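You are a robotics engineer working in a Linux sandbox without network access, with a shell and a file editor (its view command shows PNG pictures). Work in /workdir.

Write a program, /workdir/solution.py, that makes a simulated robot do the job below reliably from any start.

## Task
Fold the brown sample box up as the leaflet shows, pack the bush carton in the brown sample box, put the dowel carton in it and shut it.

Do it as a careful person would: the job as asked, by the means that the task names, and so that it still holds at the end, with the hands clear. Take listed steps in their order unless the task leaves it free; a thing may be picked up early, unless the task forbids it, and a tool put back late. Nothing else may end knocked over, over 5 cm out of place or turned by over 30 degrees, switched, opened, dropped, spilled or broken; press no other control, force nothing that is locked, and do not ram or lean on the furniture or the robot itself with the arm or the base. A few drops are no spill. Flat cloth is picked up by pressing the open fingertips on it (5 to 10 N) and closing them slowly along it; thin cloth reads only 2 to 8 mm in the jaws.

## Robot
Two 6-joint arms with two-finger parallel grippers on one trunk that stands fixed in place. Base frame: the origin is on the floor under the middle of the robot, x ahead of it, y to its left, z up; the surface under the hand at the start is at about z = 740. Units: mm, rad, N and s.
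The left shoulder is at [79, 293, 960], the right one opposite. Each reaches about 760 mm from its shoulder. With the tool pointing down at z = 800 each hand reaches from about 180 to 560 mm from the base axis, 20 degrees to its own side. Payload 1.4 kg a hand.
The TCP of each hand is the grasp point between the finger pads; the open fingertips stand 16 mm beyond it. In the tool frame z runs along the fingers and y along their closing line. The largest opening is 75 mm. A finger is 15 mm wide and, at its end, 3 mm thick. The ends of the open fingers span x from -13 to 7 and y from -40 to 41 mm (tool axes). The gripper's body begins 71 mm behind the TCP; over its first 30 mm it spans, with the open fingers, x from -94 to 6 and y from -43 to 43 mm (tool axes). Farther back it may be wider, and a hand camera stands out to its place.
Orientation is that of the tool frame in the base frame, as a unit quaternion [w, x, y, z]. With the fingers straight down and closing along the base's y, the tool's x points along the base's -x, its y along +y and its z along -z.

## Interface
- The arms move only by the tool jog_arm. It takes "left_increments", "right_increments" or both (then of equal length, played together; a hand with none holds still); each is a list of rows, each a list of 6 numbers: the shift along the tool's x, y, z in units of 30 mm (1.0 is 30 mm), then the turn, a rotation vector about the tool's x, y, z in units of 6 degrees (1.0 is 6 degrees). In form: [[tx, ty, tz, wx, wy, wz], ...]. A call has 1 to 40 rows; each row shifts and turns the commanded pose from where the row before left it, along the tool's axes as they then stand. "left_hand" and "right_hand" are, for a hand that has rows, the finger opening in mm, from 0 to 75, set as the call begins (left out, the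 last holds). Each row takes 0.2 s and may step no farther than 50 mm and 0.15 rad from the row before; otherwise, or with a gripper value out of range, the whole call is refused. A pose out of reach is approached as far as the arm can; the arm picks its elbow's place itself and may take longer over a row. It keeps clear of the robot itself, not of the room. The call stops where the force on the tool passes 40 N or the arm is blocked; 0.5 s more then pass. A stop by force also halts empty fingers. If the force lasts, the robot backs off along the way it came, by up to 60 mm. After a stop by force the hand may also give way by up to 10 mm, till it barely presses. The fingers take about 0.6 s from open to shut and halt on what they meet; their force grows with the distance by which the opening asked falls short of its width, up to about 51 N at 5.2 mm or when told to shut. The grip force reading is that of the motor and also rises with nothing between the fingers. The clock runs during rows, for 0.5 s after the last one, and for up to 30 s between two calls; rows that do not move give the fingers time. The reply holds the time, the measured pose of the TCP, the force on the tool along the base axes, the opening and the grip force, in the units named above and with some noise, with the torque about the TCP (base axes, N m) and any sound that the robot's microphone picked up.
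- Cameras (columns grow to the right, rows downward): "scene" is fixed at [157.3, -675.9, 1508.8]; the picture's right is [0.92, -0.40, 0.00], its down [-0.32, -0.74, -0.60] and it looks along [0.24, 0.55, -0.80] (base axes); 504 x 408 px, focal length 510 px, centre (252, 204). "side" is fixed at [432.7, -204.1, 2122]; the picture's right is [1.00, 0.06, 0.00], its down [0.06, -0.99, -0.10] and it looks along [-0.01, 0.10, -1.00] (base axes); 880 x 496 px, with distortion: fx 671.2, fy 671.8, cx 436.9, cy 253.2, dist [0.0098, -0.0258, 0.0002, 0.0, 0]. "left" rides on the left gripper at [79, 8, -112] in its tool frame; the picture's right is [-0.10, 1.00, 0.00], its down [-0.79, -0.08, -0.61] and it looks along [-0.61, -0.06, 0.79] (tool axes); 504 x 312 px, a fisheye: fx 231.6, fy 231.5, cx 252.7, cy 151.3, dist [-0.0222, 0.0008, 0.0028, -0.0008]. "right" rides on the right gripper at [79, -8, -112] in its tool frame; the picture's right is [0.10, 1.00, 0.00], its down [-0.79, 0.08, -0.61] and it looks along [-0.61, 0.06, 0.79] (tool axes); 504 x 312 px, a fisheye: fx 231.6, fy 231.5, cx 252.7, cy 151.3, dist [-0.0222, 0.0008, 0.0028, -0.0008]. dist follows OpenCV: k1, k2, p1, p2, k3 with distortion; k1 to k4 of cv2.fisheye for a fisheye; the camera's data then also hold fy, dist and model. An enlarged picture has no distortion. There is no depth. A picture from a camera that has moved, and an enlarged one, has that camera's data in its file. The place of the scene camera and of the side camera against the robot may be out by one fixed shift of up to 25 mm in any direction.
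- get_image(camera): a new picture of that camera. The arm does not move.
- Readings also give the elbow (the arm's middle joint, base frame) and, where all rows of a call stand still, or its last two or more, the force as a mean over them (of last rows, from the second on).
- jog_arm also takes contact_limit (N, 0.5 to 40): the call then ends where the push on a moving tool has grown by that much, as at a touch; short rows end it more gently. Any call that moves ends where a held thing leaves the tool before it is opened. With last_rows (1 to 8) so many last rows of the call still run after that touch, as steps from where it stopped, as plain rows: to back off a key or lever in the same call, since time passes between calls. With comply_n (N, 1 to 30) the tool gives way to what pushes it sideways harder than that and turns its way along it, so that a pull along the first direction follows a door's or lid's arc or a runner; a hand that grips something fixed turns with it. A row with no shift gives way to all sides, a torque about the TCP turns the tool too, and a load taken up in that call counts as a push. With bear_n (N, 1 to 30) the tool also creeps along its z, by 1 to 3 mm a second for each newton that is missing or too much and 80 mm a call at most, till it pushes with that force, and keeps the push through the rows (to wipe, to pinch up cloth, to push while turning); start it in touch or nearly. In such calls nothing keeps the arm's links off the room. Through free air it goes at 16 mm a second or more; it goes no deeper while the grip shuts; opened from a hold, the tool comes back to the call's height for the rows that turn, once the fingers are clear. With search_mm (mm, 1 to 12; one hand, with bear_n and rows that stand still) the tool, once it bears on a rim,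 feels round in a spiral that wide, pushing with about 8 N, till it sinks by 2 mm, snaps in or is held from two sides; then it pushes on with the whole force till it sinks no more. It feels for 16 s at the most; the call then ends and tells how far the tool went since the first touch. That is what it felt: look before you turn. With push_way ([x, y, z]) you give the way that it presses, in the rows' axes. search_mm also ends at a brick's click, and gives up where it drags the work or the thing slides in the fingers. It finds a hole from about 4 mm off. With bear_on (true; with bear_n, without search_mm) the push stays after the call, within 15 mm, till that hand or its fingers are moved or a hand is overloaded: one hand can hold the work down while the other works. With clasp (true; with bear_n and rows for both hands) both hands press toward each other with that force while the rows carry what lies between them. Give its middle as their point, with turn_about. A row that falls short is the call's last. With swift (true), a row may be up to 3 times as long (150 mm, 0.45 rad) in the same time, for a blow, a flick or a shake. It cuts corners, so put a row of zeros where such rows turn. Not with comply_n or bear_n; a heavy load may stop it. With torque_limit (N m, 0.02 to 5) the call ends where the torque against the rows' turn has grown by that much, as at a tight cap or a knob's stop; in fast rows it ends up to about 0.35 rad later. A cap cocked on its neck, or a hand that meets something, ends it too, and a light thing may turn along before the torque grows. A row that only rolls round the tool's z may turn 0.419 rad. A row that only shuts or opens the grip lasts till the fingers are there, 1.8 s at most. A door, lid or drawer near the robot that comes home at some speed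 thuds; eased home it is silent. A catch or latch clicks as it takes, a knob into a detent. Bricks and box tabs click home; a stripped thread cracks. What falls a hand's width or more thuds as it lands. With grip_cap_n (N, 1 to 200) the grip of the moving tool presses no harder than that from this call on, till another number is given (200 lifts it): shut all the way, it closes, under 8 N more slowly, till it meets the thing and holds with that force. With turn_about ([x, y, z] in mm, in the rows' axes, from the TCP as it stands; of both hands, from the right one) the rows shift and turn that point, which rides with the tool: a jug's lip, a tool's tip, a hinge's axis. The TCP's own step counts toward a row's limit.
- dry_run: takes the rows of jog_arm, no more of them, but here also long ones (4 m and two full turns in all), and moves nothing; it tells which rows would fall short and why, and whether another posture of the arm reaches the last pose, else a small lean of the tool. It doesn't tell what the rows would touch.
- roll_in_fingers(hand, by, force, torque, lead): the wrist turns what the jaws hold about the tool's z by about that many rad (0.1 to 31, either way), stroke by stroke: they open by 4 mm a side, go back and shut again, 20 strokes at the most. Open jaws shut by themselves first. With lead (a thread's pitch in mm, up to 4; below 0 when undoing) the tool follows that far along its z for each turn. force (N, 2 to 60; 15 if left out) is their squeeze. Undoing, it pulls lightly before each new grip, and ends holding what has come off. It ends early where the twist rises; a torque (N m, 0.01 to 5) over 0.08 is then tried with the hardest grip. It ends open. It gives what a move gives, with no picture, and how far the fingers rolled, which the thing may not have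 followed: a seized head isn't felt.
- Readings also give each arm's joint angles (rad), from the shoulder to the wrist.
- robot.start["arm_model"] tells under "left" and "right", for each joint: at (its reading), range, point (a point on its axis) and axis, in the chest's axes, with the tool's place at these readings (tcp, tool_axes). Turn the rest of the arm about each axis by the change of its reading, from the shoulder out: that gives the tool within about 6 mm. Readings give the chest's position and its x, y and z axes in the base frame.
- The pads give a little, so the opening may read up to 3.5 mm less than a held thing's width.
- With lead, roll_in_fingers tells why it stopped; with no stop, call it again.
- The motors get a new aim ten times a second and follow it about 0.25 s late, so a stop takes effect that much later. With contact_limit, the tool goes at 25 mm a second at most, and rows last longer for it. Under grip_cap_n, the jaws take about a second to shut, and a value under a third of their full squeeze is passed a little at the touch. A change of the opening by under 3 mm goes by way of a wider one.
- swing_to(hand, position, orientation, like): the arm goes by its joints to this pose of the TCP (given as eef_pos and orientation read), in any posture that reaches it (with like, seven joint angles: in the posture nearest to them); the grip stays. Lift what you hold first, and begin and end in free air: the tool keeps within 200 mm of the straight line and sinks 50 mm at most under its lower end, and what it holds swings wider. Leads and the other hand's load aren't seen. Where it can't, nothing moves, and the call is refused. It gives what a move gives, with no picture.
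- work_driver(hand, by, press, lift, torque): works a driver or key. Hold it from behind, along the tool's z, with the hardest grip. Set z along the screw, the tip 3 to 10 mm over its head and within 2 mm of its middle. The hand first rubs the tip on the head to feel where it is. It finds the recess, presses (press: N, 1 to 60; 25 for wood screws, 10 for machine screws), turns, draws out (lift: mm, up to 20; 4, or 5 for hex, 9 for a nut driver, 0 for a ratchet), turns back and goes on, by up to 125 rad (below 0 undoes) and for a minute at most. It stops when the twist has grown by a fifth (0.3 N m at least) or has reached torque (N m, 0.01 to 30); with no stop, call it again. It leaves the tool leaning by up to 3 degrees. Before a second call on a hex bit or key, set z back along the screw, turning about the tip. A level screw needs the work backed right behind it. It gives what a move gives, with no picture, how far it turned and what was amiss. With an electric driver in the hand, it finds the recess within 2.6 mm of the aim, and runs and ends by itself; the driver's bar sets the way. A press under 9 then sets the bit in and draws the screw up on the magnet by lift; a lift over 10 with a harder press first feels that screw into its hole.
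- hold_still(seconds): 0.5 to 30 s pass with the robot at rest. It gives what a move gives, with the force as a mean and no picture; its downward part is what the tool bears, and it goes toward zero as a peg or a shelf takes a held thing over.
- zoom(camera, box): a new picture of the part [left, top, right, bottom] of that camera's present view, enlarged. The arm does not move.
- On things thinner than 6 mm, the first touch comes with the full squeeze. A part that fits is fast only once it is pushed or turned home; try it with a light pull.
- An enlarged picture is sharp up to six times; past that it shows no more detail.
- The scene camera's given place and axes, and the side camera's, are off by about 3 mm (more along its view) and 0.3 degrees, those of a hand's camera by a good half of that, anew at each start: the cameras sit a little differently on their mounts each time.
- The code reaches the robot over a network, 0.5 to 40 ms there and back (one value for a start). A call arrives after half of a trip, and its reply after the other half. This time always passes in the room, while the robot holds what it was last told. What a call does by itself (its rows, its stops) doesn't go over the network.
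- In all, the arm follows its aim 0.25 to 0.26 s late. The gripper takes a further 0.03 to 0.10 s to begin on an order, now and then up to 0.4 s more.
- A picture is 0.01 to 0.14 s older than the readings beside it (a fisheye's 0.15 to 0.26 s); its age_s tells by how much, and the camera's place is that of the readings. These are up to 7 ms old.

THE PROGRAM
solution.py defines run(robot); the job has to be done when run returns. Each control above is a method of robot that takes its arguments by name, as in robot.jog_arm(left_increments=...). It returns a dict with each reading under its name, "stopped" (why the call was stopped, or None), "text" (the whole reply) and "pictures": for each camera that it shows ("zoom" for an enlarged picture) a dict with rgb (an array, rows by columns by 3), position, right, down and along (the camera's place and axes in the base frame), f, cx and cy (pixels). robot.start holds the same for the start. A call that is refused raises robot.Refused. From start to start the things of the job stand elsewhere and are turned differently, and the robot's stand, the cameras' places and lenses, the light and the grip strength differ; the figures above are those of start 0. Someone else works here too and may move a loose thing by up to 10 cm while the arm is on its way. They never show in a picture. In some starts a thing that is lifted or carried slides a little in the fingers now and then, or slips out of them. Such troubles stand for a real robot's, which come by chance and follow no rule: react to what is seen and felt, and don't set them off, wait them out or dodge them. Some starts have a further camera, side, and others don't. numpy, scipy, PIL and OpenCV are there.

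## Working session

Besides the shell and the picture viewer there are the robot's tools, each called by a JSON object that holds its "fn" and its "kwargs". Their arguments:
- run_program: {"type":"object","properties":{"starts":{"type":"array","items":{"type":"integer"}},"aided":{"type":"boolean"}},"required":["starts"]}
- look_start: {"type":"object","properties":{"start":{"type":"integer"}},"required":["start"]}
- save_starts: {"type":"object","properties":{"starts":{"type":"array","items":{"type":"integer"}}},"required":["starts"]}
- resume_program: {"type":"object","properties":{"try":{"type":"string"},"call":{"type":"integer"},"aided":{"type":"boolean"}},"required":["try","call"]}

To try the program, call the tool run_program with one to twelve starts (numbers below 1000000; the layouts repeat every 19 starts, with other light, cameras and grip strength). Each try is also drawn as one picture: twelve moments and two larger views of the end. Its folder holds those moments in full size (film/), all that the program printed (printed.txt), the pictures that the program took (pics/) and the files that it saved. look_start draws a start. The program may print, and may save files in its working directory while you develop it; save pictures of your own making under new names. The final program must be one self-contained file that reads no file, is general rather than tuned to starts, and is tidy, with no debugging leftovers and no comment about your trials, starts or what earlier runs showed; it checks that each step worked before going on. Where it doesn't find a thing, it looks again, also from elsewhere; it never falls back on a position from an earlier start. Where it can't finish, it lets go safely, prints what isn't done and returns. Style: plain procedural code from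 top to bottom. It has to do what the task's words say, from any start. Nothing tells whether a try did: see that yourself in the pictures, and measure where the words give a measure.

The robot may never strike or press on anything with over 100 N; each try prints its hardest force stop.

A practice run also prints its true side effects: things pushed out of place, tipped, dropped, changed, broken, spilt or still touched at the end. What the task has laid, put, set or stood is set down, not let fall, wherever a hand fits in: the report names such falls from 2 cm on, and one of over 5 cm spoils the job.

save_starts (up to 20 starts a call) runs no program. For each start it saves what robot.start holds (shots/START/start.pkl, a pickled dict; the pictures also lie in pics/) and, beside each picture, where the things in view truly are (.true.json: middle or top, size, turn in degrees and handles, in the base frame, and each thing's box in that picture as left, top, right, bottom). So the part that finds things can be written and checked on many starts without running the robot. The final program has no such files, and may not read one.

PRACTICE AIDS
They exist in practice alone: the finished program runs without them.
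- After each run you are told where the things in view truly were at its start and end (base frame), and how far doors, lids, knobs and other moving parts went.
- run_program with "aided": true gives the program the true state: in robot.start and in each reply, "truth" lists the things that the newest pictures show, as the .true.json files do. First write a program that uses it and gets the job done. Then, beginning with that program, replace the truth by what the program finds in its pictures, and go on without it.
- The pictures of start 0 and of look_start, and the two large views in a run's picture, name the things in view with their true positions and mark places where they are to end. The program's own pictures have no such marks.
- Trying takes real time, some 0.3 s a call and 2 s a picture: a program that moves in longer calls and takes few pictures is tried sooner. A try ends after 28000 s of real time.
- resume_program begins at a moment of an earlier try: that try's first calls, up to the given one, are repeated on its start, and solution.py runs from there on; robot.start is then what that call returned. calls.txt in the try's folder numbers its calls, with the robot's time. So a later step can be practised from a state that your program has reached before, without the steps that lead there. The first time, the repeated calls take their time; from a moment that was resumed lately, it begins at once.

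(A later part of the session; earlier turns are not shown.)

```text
lift: stopped in row 1 (right hand): the force on the tool passed its limit at 40 N (the readings are from after the stop); the commanded pose is now the measured one
The box is folded, packed and shut.

start 117: the program ran to its end; ended at 1268 s after 704 calls; force stops 0; side effects: none; picture: runs/094_start117/film.png
truly, at the start (base frame, mm): brown sample box middle [352.0, -135.0, 741.0], turned 167.0 degrees; bush carton middle [612.0, 173.0, 748.0], turned -75.0 degrees; brown sample box inside top [351.0, -136.0, 743.0], turned 167.0 degrees; dowel carton middle [439.0, 100.0, 748.0], turned -34.0 degrees; brown sample box right side middle [235.0, -109.0, 741.0], turned to -0.0 degrees (shut 90.0, open 0.0); brown sample box front wall middle [374.0, -33.0, 741.0], turned to -0.0 degrees (shut 90.0, open 0.0); brown sample box back wall middle [329.0, -237.0, 741.0], turned to -0.0 degrees (shut 90.0, open 0.0); brown sample box right front ear middle [258.0, -9.0, 741.0], turned to -0.0 degrees (shut 90.0, open 0.0); brown sample box right back ear middle [213.0, -209.0, 741.0], turned to 0.0 degrees (shut 90.0, open 0.0); brown sample box wall top middle [381.0, -3.0, 741.0], turned to -0.0 degrees (shut 90.0, open 0.0); brown sample box left side middle [468.0, -161.0, 741.0], turned to -0.0 degrees (shut 90.0, open 0.0); brown sample box inner wall middle [388.0, 27.0, 741.0], turned to -0.0 degrees (shut 90.0, open 0.0); brown sample box left front ear middle [490.0, -61.0, 741.0], turned to -0.0 degrees (shut 90.0, open 0.0); brown sample box left back ear middle [445.0, -261.0, 741.0], turned to 0.0 degrees (shut 90.0, open 0.0); brown sample box lid middle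 [307.0, -333.0, 741.0], turned to 0.0 degrees (shut 90.0, open 0.0); brown sample box right lid wing middle [201.0, -313.0, 741.0], turned to 0.0 degrees (shut 90.0, open 0.0)
truly, at the end (base frame, mm): brown sample box middle [380.0, -14.0, 741.0], turned 177.0 degrees; bush carton middle [412.0, -14.0, 751.0], turned -93.0 degrees; brown sample box inside top [380.0, -16.0, 743.0], turned 177.0 degrees; dowel carton middle [342.0, -11.0, 751.0], turned -94.0 degrees; brown sample box right front ear middle [321.0, 62.0, 769.0], turned to 89.6 degrees (shut 90.0, open 0.0); brown sample box wall top middle [384.0, 59.0, 797.0], turned to 79.4 degrees (shut 90.0, open 0.0); brown sample box front wall middle [384.0, 62.0, 769.0], turned to 89.6 degrees (shut 90.0, open 0.0); brown sample box inner wall middle [384.0, 55.0, 771.0], turned to 99.7 degrees (shut 90.0, open 0.0); brown sample box lid flap middle [383.0, 52.0, 767.0], turned to 87.3 degrees (shut 90.0, open 0.0); brown sample box left front ear middle [446.0, 56.0, 769.0], turned to 89.6 degrees (shut 90.0, open 0.0); brown sample box right back ear middle [314.0, -84.0, 769.0], turned to 89.6 degrees (shut 90.0, open 0.0); brown sample box back wall middle [376.0, -91.0, 769.0], turned to 89.8 degrees (shut 90.0, open 0.0); brown sample box right side middle [288.0, -10.0, 769.0], turned to 89.5 degrees (shut 90.0, open 0.0); brown sample box right lid wing middle [293.0, -13.0, 772.0], turned to 90.0 degrees (shut 90.0, open 0.0); brown sample box lid middle [380.0, -20.0, 793.0], turned to 92.9 degrees (shut 90.0, open 0.0); brown sample box left back ear middle [438.0, -90.0, 769.0], turned to 90.6 degrees (shut 90.0, open 0.0)
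truly, parts that move: brown sample box right side turns from 90 (shut) to 0 (open) degrees: -0 at the start, -0 to 140.9 on the way, 89.5 at the end; brown sample box front wall turns from 90 (shut) to 0 (open) degrees: -0 at the start, -0.7 to 90.8 on the way, 89.6 at the end; brown sample box back wall turns from 90 (shut) to 0 (open) degrees: -0 at the start, -1.4 to 90.5 on the way, 89.8 at the end; brown sample box right front ear turns from 90 (shut) to 0 (open) degrees: -0 at the start, -9.7 to 136.5 on the way, 89.6 at the end; brown sample box right back ear turns from 90 (shut) to 0 (open) degrees: 0 at the start, -9.9 to 152.2 on the way, 89.6 at the end; brown sample box wall top turns from 90 (shut) to 0 (open) degrees: -0 at the start, -0.7 to 82 on the way, 79.4 at the end; brown sample box left side turns from 90 (shut) to 0 (open) degrees: -0 at the start, -0 to 141.7 on the way, 89.6 at the end; brown sample box inner wall turns from 90 (shut) to 0 (open) degrees: -0 at the start, -0 to 123.1 on the way, 99.7 at the end
The box is folded, packed and shut.

start 118: the program ran to its end; ended at 1350 s after 759 calls; force stops 1, the hardest at 40 N; side effects: none; picture: runs/094_start118/film.png
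truly, at the start (base frame, mm): brown sample box middle [424.0, -219.0, 741.0], turned -177.0 degrees; bush carton middle [618.0, 111.0, 748.0], turned 9.0 degrees; brown sample box inside top [424.0, -221.0, 743.0], turned -177.0 degrees; dowel carton middle [452.0, 284.0, 748.0], turned -49.0 degrees; brown sample box right front ear middle [301.0, -122.0, 741.0], turned to -0.0 degrees (shut 90.0, open 0.0); brown sample box right side middle [305.0, -225.0, 741.0], turned to -0.0 degrees (shut 90.0, open 0.0); brown sample box front wall middle [419.0, -115.0, 741.0], turned to -0.0 degrees (shut 90.0, open 0.0); brown sample box inner wall middle [417.0, -54.0, 741.0], turned to -0.0 degrees (shut 90.0, open 0.0); brown sample box wall top middle [418.0, -84.0, 741.0], turned to -0.0 degrees (shut 90.0, open 0.0); brown sample box right back ear middle [310.0, -327.0, 741.0], turned to 0.0 degrees (shut 90.0, open 0.0); brown sample box back wall middle [429.0, -324.0, 741.0], turned to -0.0 degrees (shut 90.0, open 0.0); brown sample box left front ear middle [538.0, -112.0, 741.0], turned to -0.0 degrees (shut 90.0, open 0.0); brown sample box left side middle [543.0, -214.0, 741.0], turned to -0.0 degrees (shut 90.0, open 0.0); brown sample box right lid wing middle [325.0, -431.0, 741.0], turned to 0.0 degrees (shut 90.0, open 0.0); brown sample box lid middle [433.0, -423.0, 741.0], turned to 0.0 degrees (shut 90.0, open 0.0); brown sample box left back ear middle [548.0, -317.0, 741.0], turned to 0.0 degrees (shut 90.0, open 0.0)
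truly, at the end (base frame, mm): brown sample box middle [379.0, -8.0, 741.0], turned 177.0 degrees; bush carton middle [412.0, -6.0, 751.0], turned -93.0 degrees; brown sample box inside top [379.0, -10.0, 743.0], turned 177.0 degrees; dowel carton middle [342.0, -4.0, 751.0], turned -94.0 degrees; brown sample box right front ear middle [321.0, 68.0, 769.0], turned to 89.6 degrees (shut 90.0, open 0.0); brown sample box wall top middle [383.0, 65.0, 797.0], turned to 80.9 degrees (shut 90.0, open 0.0); brown sample box front wall middle [383.0, 68.0, 769.0], turned to 89.6 degrees (shut 90.0, open 0.0); brown sample box inner wall middle [383.0, 61.0, 770.0], turned to 98.2 degrees (shut 90.0, open 0.0); brown sample box lid flap middle [383.0, 58.0, 767.0], turned to 87.2 degrees (shut 90.0, open 0.0); brown sample box left front ear middle [445.0, 62.0, 769.0], turned to 89.6 degrees (shut 90.0, open 0.0); brown sample box right side middle [288.0, -4.0, 769.0], turned to 89.6 degrees (shut 90.0, open 0.0); brown sample box right lid wing middle [292.0, -7.0, 772.0], turned to 89.7 degrees (shut 90.0, open 0.0); brown sample box right back ear middle [313.0, -78.0, 769.0], turned to 89.6 degrees (shut 90.0, open 0.0); brown sample box back wall middle [375.0, -85.0, 769.0], turned to 89.6 degrees (shut 90.0, open 0.0); brown sample box lid middle [379.0, -14.0, 793.0], turned to 93.0 degrees (shut 90.0, open 0.0); brown sample box left back ear middle [438.0, -84.0, 769.0], turned to 90.1 degrees (shut 90.0, open 0.0)
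truly, parts that move: brown sample box right front ear turns from 90 (shut) to 0 (open) degrees: -0 at the start, -7.4 to 136.7 on the way, 89.6 at the end; brown sample box right side turns from 90 (shut) to 0 (open) degrees: -0 at the start, -0 to 139.8 on the way, 89.6 at the end; brown sample box front wall turns from 90 (shut) to 0 (open) degrees: -0 at the start, -1.1 to 91.5 on the way, 89.6 at the end; brown sample box inner wall turns from 90 (shut) to 0 (open) degrees: -0 at the start, -0 to 123.6 on the way, 98.2 at the end; brown sample box wall top turns from 90 (shut) to 0 (open) degrees: -0 at the start, -0.8 to 82.2 on the way, 80.9 at the end; brown sample box right back ear turns from 90 (shut) to 0 (open) degrees: 0 at the start, -7.6 to 153 on the way, 89.6 at the end; brown sample box back wall turns from 90 (shut) to 0 (open) degrees: -0 at the start, -1.4 to 90.5 on the way, 89.6 at the end; brown sample box left front ear turns from 90 (shut) to 0 (open) degrees: -0 at the start, -11.4 to 136.6 on the way, 89.6 at the end
lift: stopped in row 2 (right hand): the force on the tool passed its limit at 40 N (the readings are from after the stop); the commanded pose is now the measured one
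The box is folded, packed and shut.
```

```bash
cd /workdir; ls runs/094_start107 runs/094_start107/film; cat dev/m.py
```

```text
runs/094_start107:
calls.txt
film
film.png
pics
printed.txt
solution.py

runs/094_start107/film:
00_0s.png
01_39s.png
02_91s.png
03_129s.png
04_192s.png
05_276s.png
06_431s.png
07_606s.png
08_750s.png
09_883s.png
10_1091s.png
11_1244s.png
import sys,cv2,numpy as np
# usage: m.py out ncols scale files...
out=sys.argv[1];n=int(sys.argv[2]);sc=float(sys.argv[3])
ims=[]
for f in sys.argv[4:]:
    im=cv2.imread(f)
    if sc!=1: im=cv2.resize(im,None,fx=sc,fy=sc,interpolation=cv2.INTER_CUBIC if sc>1 else cv2.INTER_AREA)
    cv2.putText(im,f.split('/')[-1][:-4],(3,13),0,0.45,(0,0,255),1)
    ims.append(im)
H=max(i.shape[0] for i in ims);W=max(i.shape[1] for i in ims)
ims=[cv2.copyMakeBorder(i,0,H-i.shape[0],0,W-i.shape[1],0) for i in ims]
while len(ims)%n: ims.append(np.zeros_like(ims[0]))
cv2.imwrite(out,np.vstack([np.hstack(ims[k:k+n]) for k in range(0,len(ims),n)]))
```

View /workdir/runs/094_start112/film.png

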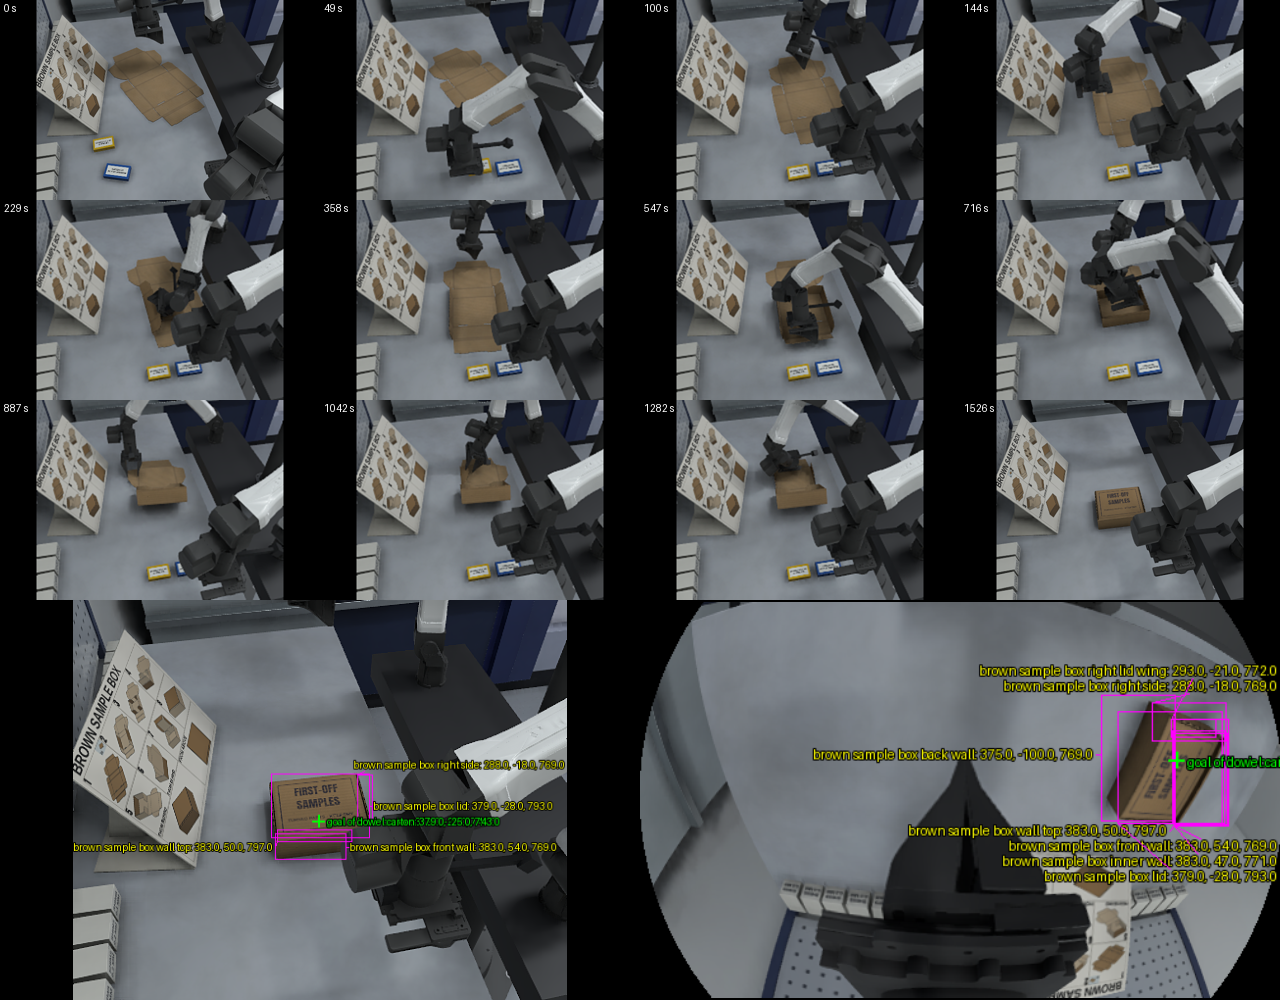

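```bash
cd /workdir; python3 dev/m.py /tmp/ends.png 4 0.75 $(for s in $(seq 107 118); do ls runs/094_start$s/film/11_*; done); grep -n "stop\|blocked\|short" runs/094_start11[23568]/calls.txt | cut -c1-260 | head -40; head -5 runs/094_start112/calls.txt
```

```text
1 2.4 s jog_arm
2 2.4 s get_image
3 2.4 s get_image
4 4.1 s jog_arm
5 4.1 s get_image
```

View /tmp/ends.png

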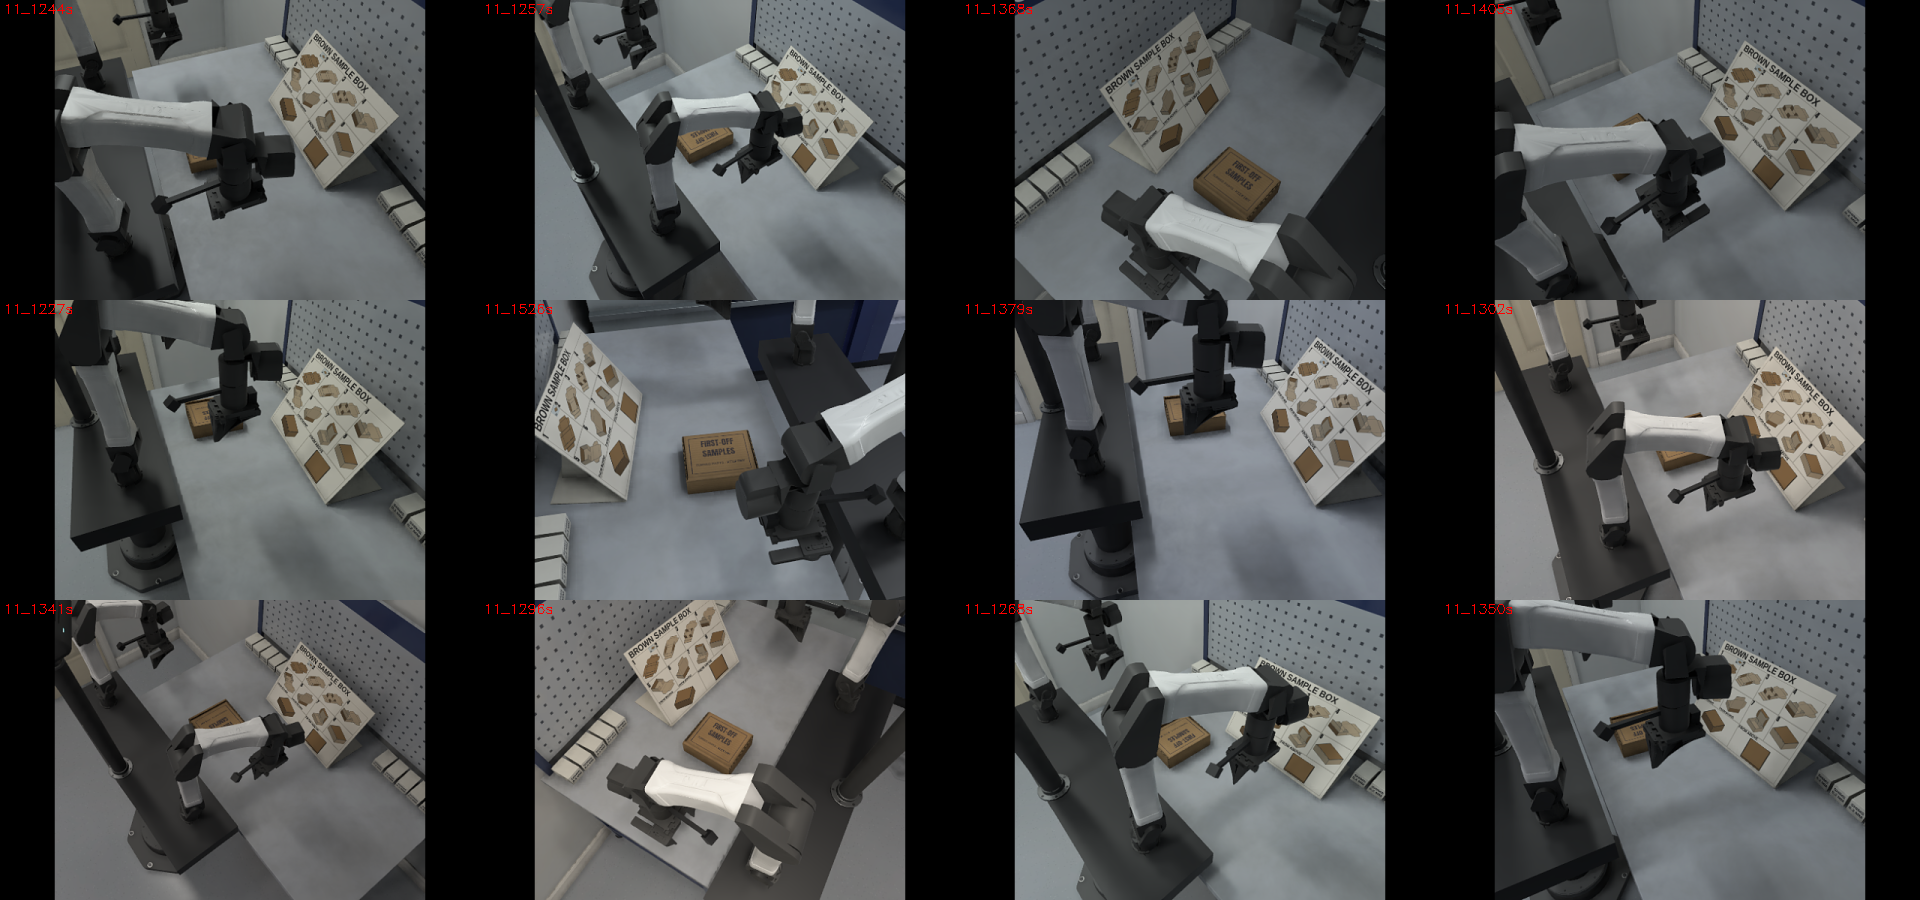

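```bash
cd /workdir; cat dev/parts/c_setup.py
```

```text
# ---------------------------------------------------------------- getting ready

# Views of the whole table, the left hand's mirrored for the right: x, y, z, turn, pitch, roll.
SURVEY = ((290, 200, 990, 0, 0, 0), (290, 200, 990, 0, -30, 0), (350, 170, 900, 45, -10, 20))
SURVEY_MORE = ((330, 330, 990, 0, -15, -10), (300, 150, 980, -30, 15, 0), (380, 200, 960, 25, -20, 0))
# Views of the blank at its first station, for both hands alike: x, z, turn, pitch, roll.
CLOSE_VIEWS = ((300, 880, 0, -5, 0), (310, 830, 50, -15, 0), (350, 815, 45, 10, -22), (370, 810, 0, -35, 0),
               (350, 815, -50, 10, 22), (310, 830, -45, -15, -10))
# Places of the box (x, y, yaw) that keep the work within reach and clear of the robot and the leaflet.
FAR_SIDE_STATION = (335, -35, 180)
NEAR_SIDE_STATION = (392, -25, 175)
FRONT_STATION = (362, -25, 177)
NEAR_WING_STATION = (392, -25, 178)
LID_STATION = (372, -8, 177)
PARKING_Y = 250


def rest(*hands):
    """Out of the other hand's way."""
    travel({hand: pose(facing(180), (280, 330, 930) if hand == 'left' else (280, -380, 990)) for hand in hands})


def retreat():
    """Let go of the box and draw both hands back, the higher one first. A carton stays in the fingers."""
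    for hand in sorted(HANDS, key=lambda hand: -read_pose(hand)[2, 3]):
        for drawn_back in (50, 0):
            restart(hand)
            T, aside = S.goal[hand][0], pose(p=(0, 30 if hand == 'left' else -30, 0))
            try:
                if T[2, 3] > TABLE + 150:
                    move({hand: aside @ T}, slack=100)
                    break
                if reading(hand, 'width') > 1.2 and not holding(hand):
                    fingers(hand, max(reading(hand, 'width'), 60), FULL_GRIP)
                T = T @ pose(p=(0, 0, -drawn_back))
                move({hand: [T, raised(T, 30), aside @ raised(T, 110 - drawn_back)]}, slack=100)
                break
            except RuntimeError as trouble:
                print(f'could not draw back: {trouble}')
                restart(hand)


def attempt(action, *arguments):
    """Do something; if the robot stops or cannot reach, draw back and return False."""
    try:
        outcome = action(*arguments)
        return outcome is None or bool(outcome)
    except (RuntimeError, ValueError, S.robot.Refused) as trouble:
        print(f'{action.__name__}: {trouble}')
        retreat()
        return False


def survey(x, y, z, turn, pitch, roll):
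    z = max(z, 1000) if S.angles['back'] > 10 else z
    travel({hand: pose(facing(180 - s * turn, pitch, s * roll), (x, s * y, z)) for hand, s in zip(HANDS, (1, -1))},
           {hand: 75 for hand in HANDS}, still=1)
    return [snap(hand) for hand in HANDS]


def sightings(views, place):
    found = [(view, *sighting(view, search(view, place, {}, 70, (0, -6, 6)))) for view in views]
    return [(view, camera, weights) for view, camera, weights, count in found
            if count > 70 and agreement(view, inv(camera), {}) > 0.8]


def find_blank():
    """Find the flat blank, choose the hands' parts, and calibrate the arms on it for a first time."""
    for view_pose in SURVEY + SURVEY_MORE:
        found = []
        for view in survey(*view_pose):
            for yaw in (0, 180):
                place = search(view, np.array([400, 0, yaw]), {}, 450, range(-90, 90, 5))
                found.append((sighting(view, place)[2], *place))
        count, x, y, yaw = max(found)
        if count > 150:
            break
    else:
        return False
    if np.cos(np.radians(yaw)) > 0:
        load_arms(-1)
        y, yaw = -y, 180 - yaw
    place = np.array([x, y, yaw % 360])
    views = [view for view_pose in SURVEY for view in survey(*view_pose)]
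    S.sets = [(place, sightings(views, place))]
    S.place = calibrate(S.sets)
    S.cartons = {name: seen_from_afar(views, name) for name in CARTONS}
    return True


def seen_from_afar(views, name):
    for misfit in (0.015, 0.05):
        for view in views:
            place = find_carton(view, name, np.array([450, 100 * S.side]), 420, misfit)
            if place is not None:
                return place
    return None


def seek_carton(name):
    """Look for a carton all over the table."""
    for view_pose in SURVEY + SURVEY_MORE:
        place = seen_from_afar(survey(*view_pose), name)
        if place is not None:
            S.cartons[name] = place
            return
    raise RuntimeError(f'the {name} carton is not to be seen')


def over_carton(place, way, height):
    azimuth, pitch = way
    return on_table(*place) @ at(facing(azimuth, pitch), (0, 0, height))


def way_to_carry(hand, places, pitches):
    """How to hold a carton so that the hand reaches all of these places, and the margin."""
    return choose(hand, lambda *way: [over_carton(place, way, z) for place in places for z in (3, 80)],
                  [(azimuth, pitch) for pitch in pitches for azimuth in (0, 180)], 3, alone=True)


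def way_to_press(hand, points, force, ways=None):
    """The lean and twist with which the fingertips can press on all of these points, and the margin."""
    def path(*way):
        poses = [leaning(hand, p, *way) for p in points]
        return [waypoint for T in poses for waypoint in (push(T, (0, 0, -force)), raised(T, 65))]
    return choose(hand, path, ways or product((15, 0, 30, -15, 40, 50, 60), (0, 75, -75)), alone=True)


def see_carton(hand, name, hover):
    """Look at the carton from this pose; if it is not there, look all over. True if it lay where expected."""
    expected, second = S.cartons[name], hover @ pose(spin(y=12), (-20, 0, -50))
    for T, misfit in ((hover, 0.015), (second if margin(hand, second, alone=True) > 0 else raised(hover, 15), 0.04)):
        travel({hand: T}, {hand: 75}, still=1)
        place = find_carton(snap(hand), name, expected, 170, misfit)
        if place is not None:
            break
    else:
        seek_carton(name)
        return False
    place[2] += 180 * round((expected[2] - place[2]) / 180)
    S.cartons[name] = place
    return np.linalg.norm((place - expected)[:2]) < 25 and abs((place - expected)[2]) < 20


def slide(goals, ways, force, steps):
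    """Press closed fingertips on things and slide them; goals(t) gives each hand's point for t from 0 to 1."""
    def tips(t):
        return {hand: leaning(hand, point, *ways[hand]) for hand, point in goals(t).items()}
    down = np.array([0, 0, -force])
    travel({hand: raised(T, 55) for hand, T in tips(0).items()}, {hand: 0 for hand in ways})
    move({hand: [raised(T, 6), push(T, down)] for hand, T in tips(0).items()}, step=12)
    landing = {hand: apply(where(hand), TIP) - point for hand, point in goals(0).items()}
    for times in (np.arange(1, steps + 1) / steps, (1, 1), (1, 1)):
        left = {hand: (point + landing[hand] - apply(where(hand), TIP)) * (1, 1, 0) for hand, point in goals(1).items()}
        if max(map(np.linalg.norm, left.values())) < 4:
            break
        move({hand: [push(tips(t)[hand], down + 0.4 * force * d / max(np.linalg.norm(d), 6)) for t in times]
              for hand, d in left.items()}, step=50)
    move({hand: [push(T, down / 3), raised(T, 15), raised(T, 70)] for hand, T in tips(1).items()})


def slide_carton(hand, name, shift):
    p, shift = np.r_[S.cartons[name][:2], TABLE + 16], np.r_[shift, 0]
    way, spare = way_to_press(hand, [p, p + shift], 5)
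    if spare < -5:
        seek_carton(name)
        raise RuntimeError(f'the {name} carton is out of reach')
    if see_carton(hand, name, raised(leaning(hand, p, *way), 60)):
        p[:2] = S.cartons[name][:2]
        slide(lambda t: {hand: p + t * shift}, {hand: way}, 5, int(np.linalg.norm(shift) / 14) + 2)
        S.cartons[name][:2] += shift[:2]


def bring_in_reach(hand, name):
    """Slide a carton toward the hand's shoulder, or outward if it lies too near the robot."""
    p = S.cartons[name][:2]
    inward = (S.arm[hand].points[0][:2] - p) * max(0.05, 1 - 420 / span(hand, (*p, 0)))
    slide_carton(hand, name, inward if p[0] > 300 else (340 - p[0], 0))


def holding(hand):
    """Whether a carton that was taken up is still in the fingers."""
    if S.held[hand] and abs(reading(hand, 'width') - CARTONS[S.held[hand]][1] + 1) > 4:
        S.held[hand] = None
    return bool(S.held[hand])


def pick(hand, name, way, floor=0):
    """Take the carton up from where it lies. False if it had moved or is not in the fingers.
    If something kept a finger from getting down beside it, it is slid along for the next try."""
    if not see_carton(hand, name, over_carton(S.cartons[name], way, 75)):
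        return False
    place, width = S.cartons[name], CARTONS[name][1]
    room = 16 if floor else 30
    move({hand: [over_carton(place, way, 65), over_carton(place, way, 30),
                 push(over_carton(place, way, floor + 2), (0, 0, -2))]}, {hand: width + room}, step=18)
    z = apply(where(hand), TIP)[2] - TABLE
    move({hand: over_carton(place, way, min(z, floor + 6) + 3)}, {hand: width - 9}, step=2, still=3)
    S.held[hand], S.taken = name, (way, floor)
    if holding(hand):
        move({hand: over_carton(place, way, 85 if floor else 30)}, step=12)
    if not holding(hand):
        move({hand: over_carton(place, way, 85)}, {hand: width + room})
        if z > 7 and not floor:
            along = on_table(*place)[:2, 0]
            slide_carton(hand, name, along * np.copysign(60, along @ ((400, PARKING_Y) - place[:2])))
    return holding(hand)


def set_down(hand, name, place, way, floor=0):
    """Lower the held carton until it bears on what is under it, and let go."""
    low = over_carton(place, way, floor + 4)
    move({hand: [raised(low, 10), push(low, (0, 0, -2))]}, step=12)
    if apply(where(hand), TIP)[2] > TABLE + floor + 17:
        raise RuntimeError(f'the {name} carton does not go down')
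    move({hand: raised(low, 1)}, {hand: CARTONS[name][1] + 14}, still=1)
    S.held[hand], S.cartons[name] = None, np.array(place, float)
    move({hand: raised(low, 85)})


def parked(place):
    """Clear of the blank at all of its stations, and in the left hand's easy reach."""
    half = 43 * abs(np.sin(np.radians(place[2]))) + 24 * abs(np.cos(np.radians(place[2])))
    return place[1] - half > max(PARKING_Y, blank_top()) - 32 and place[0] > 280 and span('left', (*place[:2], 0)) < 450


def blank_top():
    """A carton at this y or beyond is clear of the blank as it now lies."""
    corners = np.concatenate([outline for *_, outline in PANELS.values()])
    return apply(on_table(*S.place), np.c_[corners, np.zeros(len(corners))])[:, 1].max() + 55


def move_carton(name):
    """One step toward the parking place. A carton on the right is first put where the left hand gets at it."""
    place, other = S.cartons[name], S.cartons['dowel' if name == 'bush' else 'bush']
    hand = 'left' if place[1] > -60 else 'right'
    slots = [(x, max(PARKING_Y, blank_top()), 0) for x in range(325, 490, 10)] if hand == 'left' else [(285, -15, 90)]
    slot = max(slots, key=lambda slot: min(np.linalg.norm(slot[:2] - other[:2]), 110))
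    options = [(way_to_carry(hand, (place, goal), (0, -12, 12)), goal) for goal in (slot, np.add(slot, (0, 0, 180)))]
    (way, spare), slot = max(options, key=lambda option: (min(option[0][1], 3), -abs(option[0][0][1])))
    rest(OTHER[hand])
    if spare < 0:
        bring_in_reach(hand, name)
    elif holding(hand) or pick(hand, name, way):
        travel({hand: over_carton(slot, way, 45)})
        if holding(hand):
            set_down(hand, name, slot, way)
        else:
            seek_carton(name)


def park_cartons():
    """Bring both cartons out of the blank's way, to where the left hand can pack them later."""
    for _ in range(14):
        for name in CARTONS:
            if S.cartons[name] is None and not attempt(seek_carton, name):
                return False
        waiting = [name for name, place in S.cartons.items() if not parked(place)]
        if not waiting:
            return True
        attempt(move_carton, min(waiting, key=lambda name: S.cartons[name][0]))
    return False


def drag(station):
    """Slide the blank toward a station with both hands, aiming beyond it since the fingertips creep on the card.
    Where one hand cannot get at it, the other brings it nearer first."""
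    beyond = np.clip(0.3 * (station - S.place), (-15, -25, -4), (15, 25, 4))
    start, goal = on_table(*S.place), on_table(*station + beyond)

    def best(hand, spots, end):
        options = [(*way_to_press(hand, [apply(box, spot) for box in (start, end)], 8), spot) for spot in spots]
        return max(options, key=lambda option: (min(option[1], 3), -max(abs(option[0][0]), 30)))
    plans = {'left': best('left', [(0, -115, 2), (0, -165, 2), (-55, -115, 2)], goal),
             'right': best('right', [(0, 230, 2), (0, 180, 2), (-55, 180, 2)], goal)}
    for hand, (way, spare, _) in plans.items():
        if spare < 0 or way[0] > 40:
            goal = on_table(station[0] + 20, station[1] - (80 if hand == 'left' else -10), S.place[2])
            plans = {OTHER[hand]: best(OTHER[hand], [(0, 50, 2), (0, 0, 2), (0, 100, 2)], goal)}
            rest(hand)
            break

    def goals(t):
        box = on_table(*S.place + t * (place_of(goal) - S.place))
        return {hand: apply(box, spot) for hand, (_, _, spot) in plans.items()}
    longest = max(np.linalg.norm(goals(1)[hand] - goals(0)[hand]) for hand in plans)
    slide(goals, {hand: plan[0] for hand, plan in plans.items()}, 8, int(longest / 13) + 2)
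    S.place = place_of(goal)


def glance(hand, T, unsure):
    """Look at the box from this pose. An arm that was stretched out first needs time to come to rest."""
    stretched = read_joints(hand)[2] < 0.8
    travel({hand: T}, None if holding(hand) else {hand: 75}, still=1)
    if stretched:
        wait(6)
    return look(hand, *unsure)


def overlook(*unsure):
    """Find the box from high above, with one hand or the other."""
    for hand, y, pitch in (('right', -70, -5), ('left', 120, -5), ('right', -200, -20), ('left', 30, -20)):
        rest(OTHER[hand])
        p = (np.clip(S.place[0] - 50, 270, 380), y, 1000 if S.angles['back'] > 10 else 950)
        if attempt(glance, hand, pose(facing(homeward(hand, p), pitch), p), unsure):
            return
    raise RuntimeError('the box is not to be seen')


def find_box(hand, T, *unsure):
    """Look at the box from this pose; where that fails, from high above."""
    if not attempt(glance, hand, T, unsure):
        overlook(*unsure)
        rest(OTHER[hand])


def crease_frame(name):
    """On a crease, with x across it toward the panel's edge and z up."""
    parent, point, (ax, ay), _ = PANELS[name]
    frame = pose(spin(z=np.degrees(np.arctan2(ax, -ay))), (*point, 0))
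    return on_table(*S.place) @ panel_frames(S.angles)[parent] @ frame


def inner_tip(way, opening):
    lean, _, camera = way
    return np.array([5 if lean > 0 else -8 if lean < 0 else 0, -camera * opening / 2, 16])


def astride(crease, way, roll, opening, x, z, press=0, share=1, shove=0):
    """Fingers closing across a crease and rolled inward, the inner tip at (x, z); share is its part of the press.
    A way is the tool's lean toward its camera, its place along the crease, and the side its camera is on."""
    lean, along, camera = way
    tip = inner_tip(way, opening)
    T = crease @ at(spin(y=-roll) @ facing(90 * camera, -lean), (x, along, z), tip)
    return push(T, crease[:3, :3] @ (-shove, 0, -press), tip * (1, share, 1))


def pinch_side(hands, sides, spots, floors, force):
    """Pinch a standing side at one of these spots (y), so that the hand can lead the floor through these poses.
    Gives the hand and its pose in the floor's frame, or None for the pose if the fingers missed the side."""
    def grip(name, lean, y, camera, z):
        tilt, way = 90 - S.angles[name], (lean, y * np.sign(PANELS[name][1][0]), camera)
        T, _ = astride(crease_frame(name), way, -min(tilt, 10), 0, 28 * np.tan(np.radians(tilt)), z)
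        return inv(floors[0]) @ T

    def path(*option):
        return [floor @ grip(*option, z) for floor in (floors[0], floors[-1]) for z in (30, 90)]
    options = list(product(sides, (0, 15, -15, 30, -30), spots, (1, -1)))
    options.sort(key=lambda option: abs(option[1]))
    plans = {hand: choose(hand, path, options, alone=True) for hand in hands}
    hand = max(plans, key=lambda hand: min(plans[hand][1], 5))
    option = plans[hand][0]
    rest(OTHER[hand])
    travel({hand: floors[0] @ grip(*option, 90)}, {hand: 52})
    move({hand: floors[0] @ grip(*option, 30)}, step=18)
    fingers(hand, 0, force)
    if reading(hand, 'width') > 0.8:
        return hand, grip(*option, 30)
    fingers(hand, 0, FULL_GRIP)
    move({hand: floors[0] @ grip(*option, 90)})
    return hand, None


def release_side(hand, floor, grip):
    fingers(hand, 45, FULL_GRIP)
    move({hand: floor @ raised(grip, 60)})


def carry(station, sides, tipped):
    """Slide the box to a station by one of these sides, and roll it on or off its back wall on the way."""
    ends = [(*place, S.angles['back'] * tip) for place, tip in ((S.place, S.angles['tipped']), (station, tipped))]
    floors = [on_table(*place) @ panel_frames({'base': tip})['base'] for *place, tip in np.linspace(*ends, 5)]
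    hand, grip = pinch_side(('right', 'left'), sides, (-25,) if S.angles['back'] > 10 else (-25, 25), floors, 20)
    if grip is None:
        return False
    S.angles['tipped'] |= tipped
    move({hand: [floor @ grip for floor in floors[1:]]}, step=10, turn=2.5, still=1)
    S.place, S.angles['tipped'] = np.array(station, float), tipped
    release_side(hand, floors[-1], grip)
    return True


def near_station(station, shift, turn):
    return np.linalg.norm((S.place - station)[:2]) < shift and abs(S.place[2] - station[2]) < turn


def bring_to(station, shift=12, turn=3, tipped=False):
    """Carry the box by a side that stands within easy reach; failing that, drag it while its front lies flat."""
    def there():
        return near_station(station, shift, turn) and S.angles['tipped'] == tipped
    moved = True
    for _ in range(5):
        if there():
            return True
        sides = [name for name in SIDES if S.angles[name] > 60 and crease_frame(name)[0, 3] < 505]
        by_side = sides and moved or S.angles['inner']
        moved = attempt(carry, station, sides, tipped) if by_side else attempt(drag, station)
        attempt(overlook, *(() if moved else SIDES))
    return there()


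def lay_out_blank():
    """Slide the blank in front of the robot, and calibrate the arms on it from close by."""
    if not (attempt(overlook) and bring_to(FAR_SIDE_STATION, 18, 5)):
        return False
    views = []
    for x, z, turn, pitch, roll in CLOSE_VIEWS:
        places = {'left': (x, 100, z), 'right': (x, -215, z)}
        travel({hand: pose(facing(homeward(hand, p) + turn, pitch, roll), p) for hand, p in places.items()},
               {hand: 75 for hand in HANDS}, still=1)
        views += [snap(hand) for hand in HANDS]
    found = sightings(views, S.place)
    if min(sum(view.hand == hand for view, *_ in found) for hand in HANDS) < 3:
        return False
    S.place = calibrate(S.sets + [(S.place, found)])
    return True
```

```bash
cd /workdir; cat dev/parts/d_fold.py
```

```text
# ---------------------------------------------------------------- folding
# A crease that is held at an angle springs back to about 0.63 * (angle - 10), so each panel is folded too far.

# Panels that are raised from the table. name: (hand, width, places along the crease and sides for the camera)
CREASES = {'far side': ('right', 55.3, ((-30, 1), (-30, -1), (-10, 1), (-10, -1))),
           'near side': ('right', 55.3, ((40, 1), (40, -1), (55, 1), (55, -1))),
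           'inner': ('left', 53.7, ((20, 1), (-20, -1), (0, 1), (0, -1))),
           'far wing': ('right', 47.2, ((-220, 1), (-220, -1))),
           'near wing': ('right', 47.2, ((220, 1), (220, -1))),
           'flap': ('right', 46.7, ((35, 1), (-35, -1)))}
# The left hand's way across the front wall's crease; the lean lets the gripper's body bear on the wall.
FRONT_WAY = (-22, 48, 1)


def springs_back_to(angle):
    return 0.63 * (angle - 10)


def needed_for(rest_angle):
    return rest_angle / 0.63 + 10


def fingertips(hand, crease, way):
    """(x, z) of the inner and of the outer fingertip in the crease's frame."""
    width = reading(hand, 'width')
    return apply(inv(crease) @ where(hand), [inner_tip(way, width), inner_tip(way, -width)])[:, ::2]


def way_across(name, stances, leans=(0, 15, 25, -15)):
    """The tool's lean, its place along the crease and the camera's side, such that these stances are reached."""
    hand, _, places = CREASES[name]
    crease = crease_frame(name)
    return choose(hand, lambda *way: [astride(crease, way, *stance) for stance in stances],
                  [(lean, *place) for lean in leans for place in places])


def lift(name, leans):
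    """Squeeze the panel between its edge and a fingertip anchored at the crease, and roll it up about that tip.
    The crease is stiffest at about 15 degrees; there the hand presses hardest, shoves inward and tightens."""
    hand, width, _ = CREASES[name]
    way, _ = way_across(name, [(42, 50, 0, 0, 7), (0, 63, 0, 75), (0, 60, 0, 0, 18), (25, 50, 0, 0, 11)], leans)
    crease, angle = crease_frame(name), S.angles[name]
    extent = width * np.cos(np.radians(angle))

    def stance(*numbers):
        return astride(crease, way, *numbers)

    def both_down(x, z, press=0, share=0):
        return stance(-np.degrees(2.5 / extent), extent + 9, x, z, press, share)
    travel({hand: stance(0, extent + 9, -4, 75)[0]}, {hand: extent + 9})
    move({hand: both_down(-4, 9)}, step=15, still=1)
    trim(hand)
    move({hand: [both_down(-4, 3), both_down(-4, 2, 4)]}, step=3)
    x, z = fingertips(hand, crease, way)[0]
    move({hand: both_down(x, z, 17, 0.6)})
    for opening in extent + 1 - 3.2 * np.arange(4):
        fingers(hand, opening)
        if reading(hand, 'gripper_force') > 4:
            break
    x = fingertips(hand, crease, way)[0, 0]
    for roll, press, shove, squeeze in ((0, 20, 1, 0), (6, 20, 4, 12), (14, 20, 4, 12), (25, 17.5, 3, 11),
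                                        (33, 14, 2, 9), (42, 11, 1, 6)):
        if reading(hand, 'gripper_force') < squeeze:
            opening, x = opening - 3.2, x + 1
        move({hand: stance(roll, opening + 2, x, z, press, 1, shove)}, {hand: opening}, turn=3.5)
        reached = roll + np.degrees(np.arccos(min(1, (reading(hand, 'width') + 2) / width))) - 6
        slipped = angle < 15 and roll > 10 and reading(hand, 'gripper_force') < 1.5
        if slipped or reached > 78:
            break
    if not slipped:
        wait(3)
    x = fingertips(hand, crease, way)[0, 0]
    move({hand: stance(roll, 70, x - 5, 2.5, 4)}, {hand: 70}, still=1)
    S.bias[hand] = np.zeros(6)
    move({hand: [stance(roll, 70, x - 5, 8), stance(0.7 * roll, 70, x - 13, 20), stance(0, 70, x - 17, 80)]})
    S.angles[name] = max(angle, springs_back_to(reached))


def bend(name, most):
    """Pinch the half-raised panel upright, and roll it on over the crease as far as the arm can."""
    hand, width, _ = CREASES[name]
    crease, extent = crease_frame(name), width * np.cos(np.radians(S.angles[name]))

    def pinch(roll, depth, press=0):
        return roll, 0, -depth * np.sin(np.radians(roll)), 1.5 + depth * np.cos(np.radians(roll)), press
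    for roll in most - np.arange(0, 20, 5):
        way, spare = way_across(name, [pinch(roll, 17, 6), (0, 0, extent / 2, 80), pinch(0, 15, 2),
                                       pinch(roll / 2, 16, 3)])
        if spare > -8:
            break

    def stance(*numbers):
        return astride(crease, way, *numbers)
    travel({hand: stance(0, 0, extent / 2 + 1, 82)[0]}, {hand: extent + 22})
    move({hand: stance(0, 0, extent / 2 + 1, 16.5)}, step=15)
    move({hand: stance(*pinch(0, 15, 2))}, {hand: 0}, 15, step=5, still=4)
    move({hand: [stance(*pinch(roll / 2, 16, 3)), stance(*pinch(roll, 17, 6))]}, {hand: 0}, 25, turn=4.5)
    wait(7)
    S.angles[name] = max(S.angles[name], springs_back_to(85 + roll))
    back = min(S.angles[name] - 87, -3)
    move({hand: stance(*pinch(max(back, -15), 16, 1))}, turn=6)
    fingers(hand, 45 - back, FULL_GRIP)
    move({hand: stance(0, 0, -back / 2, 85)})


def flatten(name, angle):
    """Anchor one fingertip well inside a standing panel, and close the other finger down on it."""
    hand, width, _ = CREASES[name]
    crease, x = crease_frame(name), -width - 8
    way, _ = way_across(name, [(8, 75, x, 80), (8, 75, x, 2, 12), (30, 60, x, 2, 12)])

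    def stance(*numbers):
        return astride(crease, way, *numbers)
    travel({hand: stance(6, 75, x + 12, 80)[0]}, {hand: 75})
    move({hand: [stance(6, 75, x + 12, 30), stance(8, 75, x, 10), stance(8, 75, x, 2, 12)]}, step=15)
    for roll, opening in ((10, width + 18), (13, width + 13), (21, width + 9)):
        move({hand: stance(roll, opening, x - 2, 2, 12)}, {hand: opening}, turn=4.5)
    for opening in (width + 5, width - 5, 35, 30, 25, 21, 17, 13):
        move({hand: stance(30, opening, x - 3, 2, 12)}, {hand: opening}, turn=4.5)
        inner, outer = fingertips(hand, crease, way)
        if np.degrees(np.arctan2(outer[1] - inner[1] + 3, outer[0])) > angle - 2:
            break
    wait(7)
    S.angles[name] = max(S.angles[name], springs_back_to(angle))
    for opening in (opening + 12, opening / 2 + 43, 75):
        move({hand: stance(30, opening, x + 2, 2, 8)}, {hand: opening})
    move({hand: [stance(15, 75, x + 5, 8), stance(6, 75, x + 14, 30), stance(0, 75, x + 16, 85)]}, step=15)


def inspect(name):
    """Look at a panel from the side on which its edge stands out against the table."""
    hand = CREASES[name][0]
    stance = (0, 0, 45 if S.angles[name] < 55 else -35, 90)
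    way, _ = way_across(name, [stance, (0, 60, 0, 0, 14)])
    find_box(hand, astride(crease_frame(name), way, *stance)[0], name)


def raise_panel(name, station, wanted, roll=0, least=None):
    """Work on a panel until it rests at the wanted angle, or at the least where flattening gains no more.
    roll is how far the hand may lie over."""
    rest(OTHER[CREASES[name][0]])
    aim, leans, smooth, tipped = 90, (0, 15, -15, 25), True, PANELS[name][0] == 'lid'
    for _ in range(36):
        if tipped and not S.angles['tipped']:
            if not (raise_back() and bring_to(station, tipped=True)):
                return False
            rest('left')
        if not attempt(inspect, name) or S.angles['tipped'] != tipped:
            continue
        angle = S.angles[name]
        if angle >= wanted:
            return True
        if not near_station(station, 20 if smooth else 12, 5):
            bring_to(station, tipped=tipped)
            rest(OTHER[CREASES[name][0]])
            smooth = True
        elif angle < 30 or not roll:
            smooth = attempt(lift, name, leans)
            leans = leans if S.angles[name] > angle + 8 else leans[1:] + leans[:1]
        elif angle < 66:
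            smooth = attempt(bend, name, roll)
        else:
            smooth = attempt(flatten, name, needed_for(aim))
            aim, wanted = min(aim + 2, 96), max(wanted - 1.5, least)
    return False


def fold_sides():
    return (raise_panel('far side', FAR_SIDE_STATION, 82, 55, 77) and bring_to(NEAR_SIDE_STATION)
            and raise_panel('near side', NEAR_SIDE_STATION, 82, 45, 77))


def hold_down(hand, T, force):
    """Press the blank on the table with the closed fingertips."""
    travel({hand: raised(T, 70)}, {hand: 0})
    move({hand: [raised(T, 8), push(T, (0, 0, -force))]}, step=20)


def lift_off(hand):
    T = S.goal[hand][0]
    move({hand: [raised(T, 4), raised(T, 70)]})


def fold_ear(hand, name, angle):
    """Fork the ear from above and twist it round its upright crease."""
    side = PANELS[name][0]
    outward, end = np.sign(PANELS[name][3].mean(0))
    box, start, standing = on_table(*S.place), S.angles[name], S.angles[side]

    def fork(way, ear, wall=85, up=0):
        camera, pitch = way
        x, z = np.array([0, end * camera, 0]), np.array([-outward, 0, 0])
        R = spin(x=end * max(0, 20 - ear)) @ spin(z=outward * end * pitch) @ np.array([x, np.cross(z, x), z]).T
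        frame = box @ panel_frames({side: wall, name: ear})[name]
        return raised(frame @ at(R, (outward * 120.8, end * (116.8 + 1.5 * camera), 1.5)), up)

    def path(*way):
        return [fork(way, start, standing, 64)] + [fork(way, a) for a in np.linspace(start, angle, 6)]
    way, _ = choose(hand, path, [(-1, 0), (1, 20), (-1, 15), (1, 30), (-1, -15), (1, 10), (-1, 30), (1, 40)])
    travel({hand: fork(way, start, standing, 64)}, {hand: 36})
    move({hand: fork(way, start, standing)}, step=20)
    fingers(hand, 4)
    move({hand: [fork(way, a) for a in np.linspace(start + 10, angle, 10)]})
    wait(7)
    S.angles[name] = springs_back_to(angle)
    move({hand: [fork(way, a) for a in np.linspace(angle - 10, S.angles[name], 5)]}, {hand: 12})
    fingers(hand, 20)
    move({hand: fork(way, S.angles[name], up=64)})


def look_along(hand, y, z, *unsure):
    """Look at the box from over its middle line, from the hand's own end."""
    find_box(hand, on_table(*S.place) @ at(facing(90 if hand == 'right' else -90), (0, y, z)), *unsure)


def fold_ear_pair(end, hand, spot, angle):
    """Fold both ears at one end, while the other hand holds the blank at a spot near its other end."""
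    holder, names = OTHER[hand], [f'near {end} ear', f'far {end} ear']

    def fold(name):
        p = apply(on_table(*S.place), spot)
        way, _ = way_to_press(holder, [p], 12, product((32, 22), (0, 35, -35)))
        hold_down(holder, leaning(holder, p, *way), 12)
        fold_ear(hand, name, angle)
        lift_off(holder)
    rest(holder)
    for _ in range(7):
        if not attempt(look_along, hand, -110 * np.sign(spot[1]), 105, *names, *SIDES):
            continue
        waiting = [name for name in names if S.angles[name] < 65]
        if not waiting:
            return True
        if near_station(FRONT_STATION, 20, 5):
            attempt(fold, waiting[0])
        else:
            bring_to(FRONT_STATION)
    return False


def fold_ears():
    """The inner wall gets its first crease in between, while the front ears are still out of the way."""
    return (bring_to(FRONT_STATION) and fold_ear_pair('back', 'right', (0, -170, 2), 155)
            and raise_panel('inner', FRONT_STATION, 26) and fold_ear_pair('front', 'left', (0, 220, 2), 140))


def at_front(*numbers):
    return astride(crease_frame('front'), FRONT_WAY, *numbers)


def sweep_front():
    """Raise the front wall: first by the inner wall that stands up at its end, then from underneath."""
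    def sweep(*spots):
        move({'left': [at_front(roll, 0, x, z, 0, 1, shove) for roll, x, z, shove in spots]}, step=12)
    sweep((-30, 132, 7, 0), (-32, 106, 7, 0), (-42, 98, 6, 0), (-42, 78, 6, 1), (-42, 68, 30, 1), (-40, 50, 52, 1),
          (-38, 33, 58, 1.5))
    wait(4)
    sweep((-42, 70, 50, 0), (-42, 90, 25, 0), (-42, 85, 7, 0), (-42, 60, 7, 0), (-42, 46, 24, 1), (-40, 31, 38, 1),
          (-34, 14, 43, 1.5), (-28, 2, 43, 2))
    wait(6)


def cage_front():
    """Fork the front wall and fold the inner wall down over the ears. False if it got away.
    It takes two strokes: a fresh crease would pull the front wall inward and so swing the ears into its way."""
    def fork(roll):
        return at_front(-roll, 43, 8.5 - roll / 8 - 43 * np.cos(np.radians(roll)), 42 + 43 * np.sin(np.radians(roll)))
    move({'left': [at_front(-24, 0, 3, 60, 0, 1, 1), at_front(-20, 0, 0, 73, 0, 1, 1), at_front(-15, 0, -14, 80)]},
         step=10)
    move({'left': at_front(-15, 60, -14, 80)}, {'left': 60}, step=10, still=1)
    move({'left': at_front(-45, 60, -17, 80)}, turn=5)
    move({'left': fork(50)}, {'left': 43}, step=4)
    move({'left': [fork(roll) for roll in (36, 24, 12, 0)]}, turn=4)
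    wait(6)
    move({'left': [fork(roll) for roll in (12, 24, 40)]}, turn=4, still=2)
    move({'left': [fork(roll) for roll in (24, 12, 0)]}, turn=4)
    for press in (4, 8, 12, 16):
        move({'left': at_front(0, 43, -37, 24, press)}, step=8, still=1)
        x, z = fingertips('left', crease_frame('front'), FRONT_WAY)[0]
        if x > -26 or z < 43:
            break
    return x < -26 and z < 54


def lock_front():
    """Squeeze the two walls together, and rock the tabs into their slots with the gripper's body on the wall."""
    def bear(force, roll=0):
        return push(at_front(roll, 10, -8.5, 15)[0], (0, 0, -force), (-90, 0, -71))
    for opening in (33, 30, 27, 27, 27):
        move({'left': at_front(0, 10, -8.5, 13, 4)}, {'left': 0}, step=8, still=4)
        if not 12 < reading('left', 'width') < 32:
            break
        move({'left': at_front(0, opening, 3 - opening, 12, 4)}, {'left': opening}, step=8, still=2)
    heard = ''
    for _ in range(3 if 6 < reading('left', 'width') < 12 else 0):
        move({'left': bear(0)}, {'left': 7.5}, still=3)
        move({'left': bear(20)}, still=4)
        for roll in (4, -3, 6, -3, 0):
            move({'left': bear(20, roll)}, turn=3, still=2)
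            heard += S.reply['text']
        move({'left': bear(20)}, {'left': 16}, still=4)
        heard += S.reply['text']
        move({'left': bear(0)})
        heard += S.reply['text']
        if heard.count('click') >= 2:
            return True
    return False


def roll_front():
    """Roll the front wall over the ears while the right hand holds the floor down. True if both tabs clicked."""
    travel({'left': at_front(-30, 0, 137, 70)[0]}, {'left': 0})
    hold_down('right', on_table(*S.place) @ at(facing(90, -42), (0, 45, 2)), 14)
    sweep_front()
    caged = cage_front()
    locked = caged and lock_front()
    move({'left': at_front(0, 60, -45, 14 if caged else 60)}, {'left': 60}, still=2)
    move({'left': at_front(-15, 60, -45, 135)})
    lift_off('right')
    return locked


def fold_front():
    for _ in range(4):
        if bring_to(FRONT_STATION, 20, 5) and attempt(roll_front):
            S.angles.update({'near side': 89, 'far side': 89, 'near front ear': 90, 'far front ear': 90,
                             'front': 90, 'top': 80, 'inner': 100})
        else:
            S.angles.update(front=50, top=2, inner=48)
        rest('right')
        if attempt(look_along, 'left', -110, 125, 'front') and S.angles['front'] > 82:
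            return True
    return False
```

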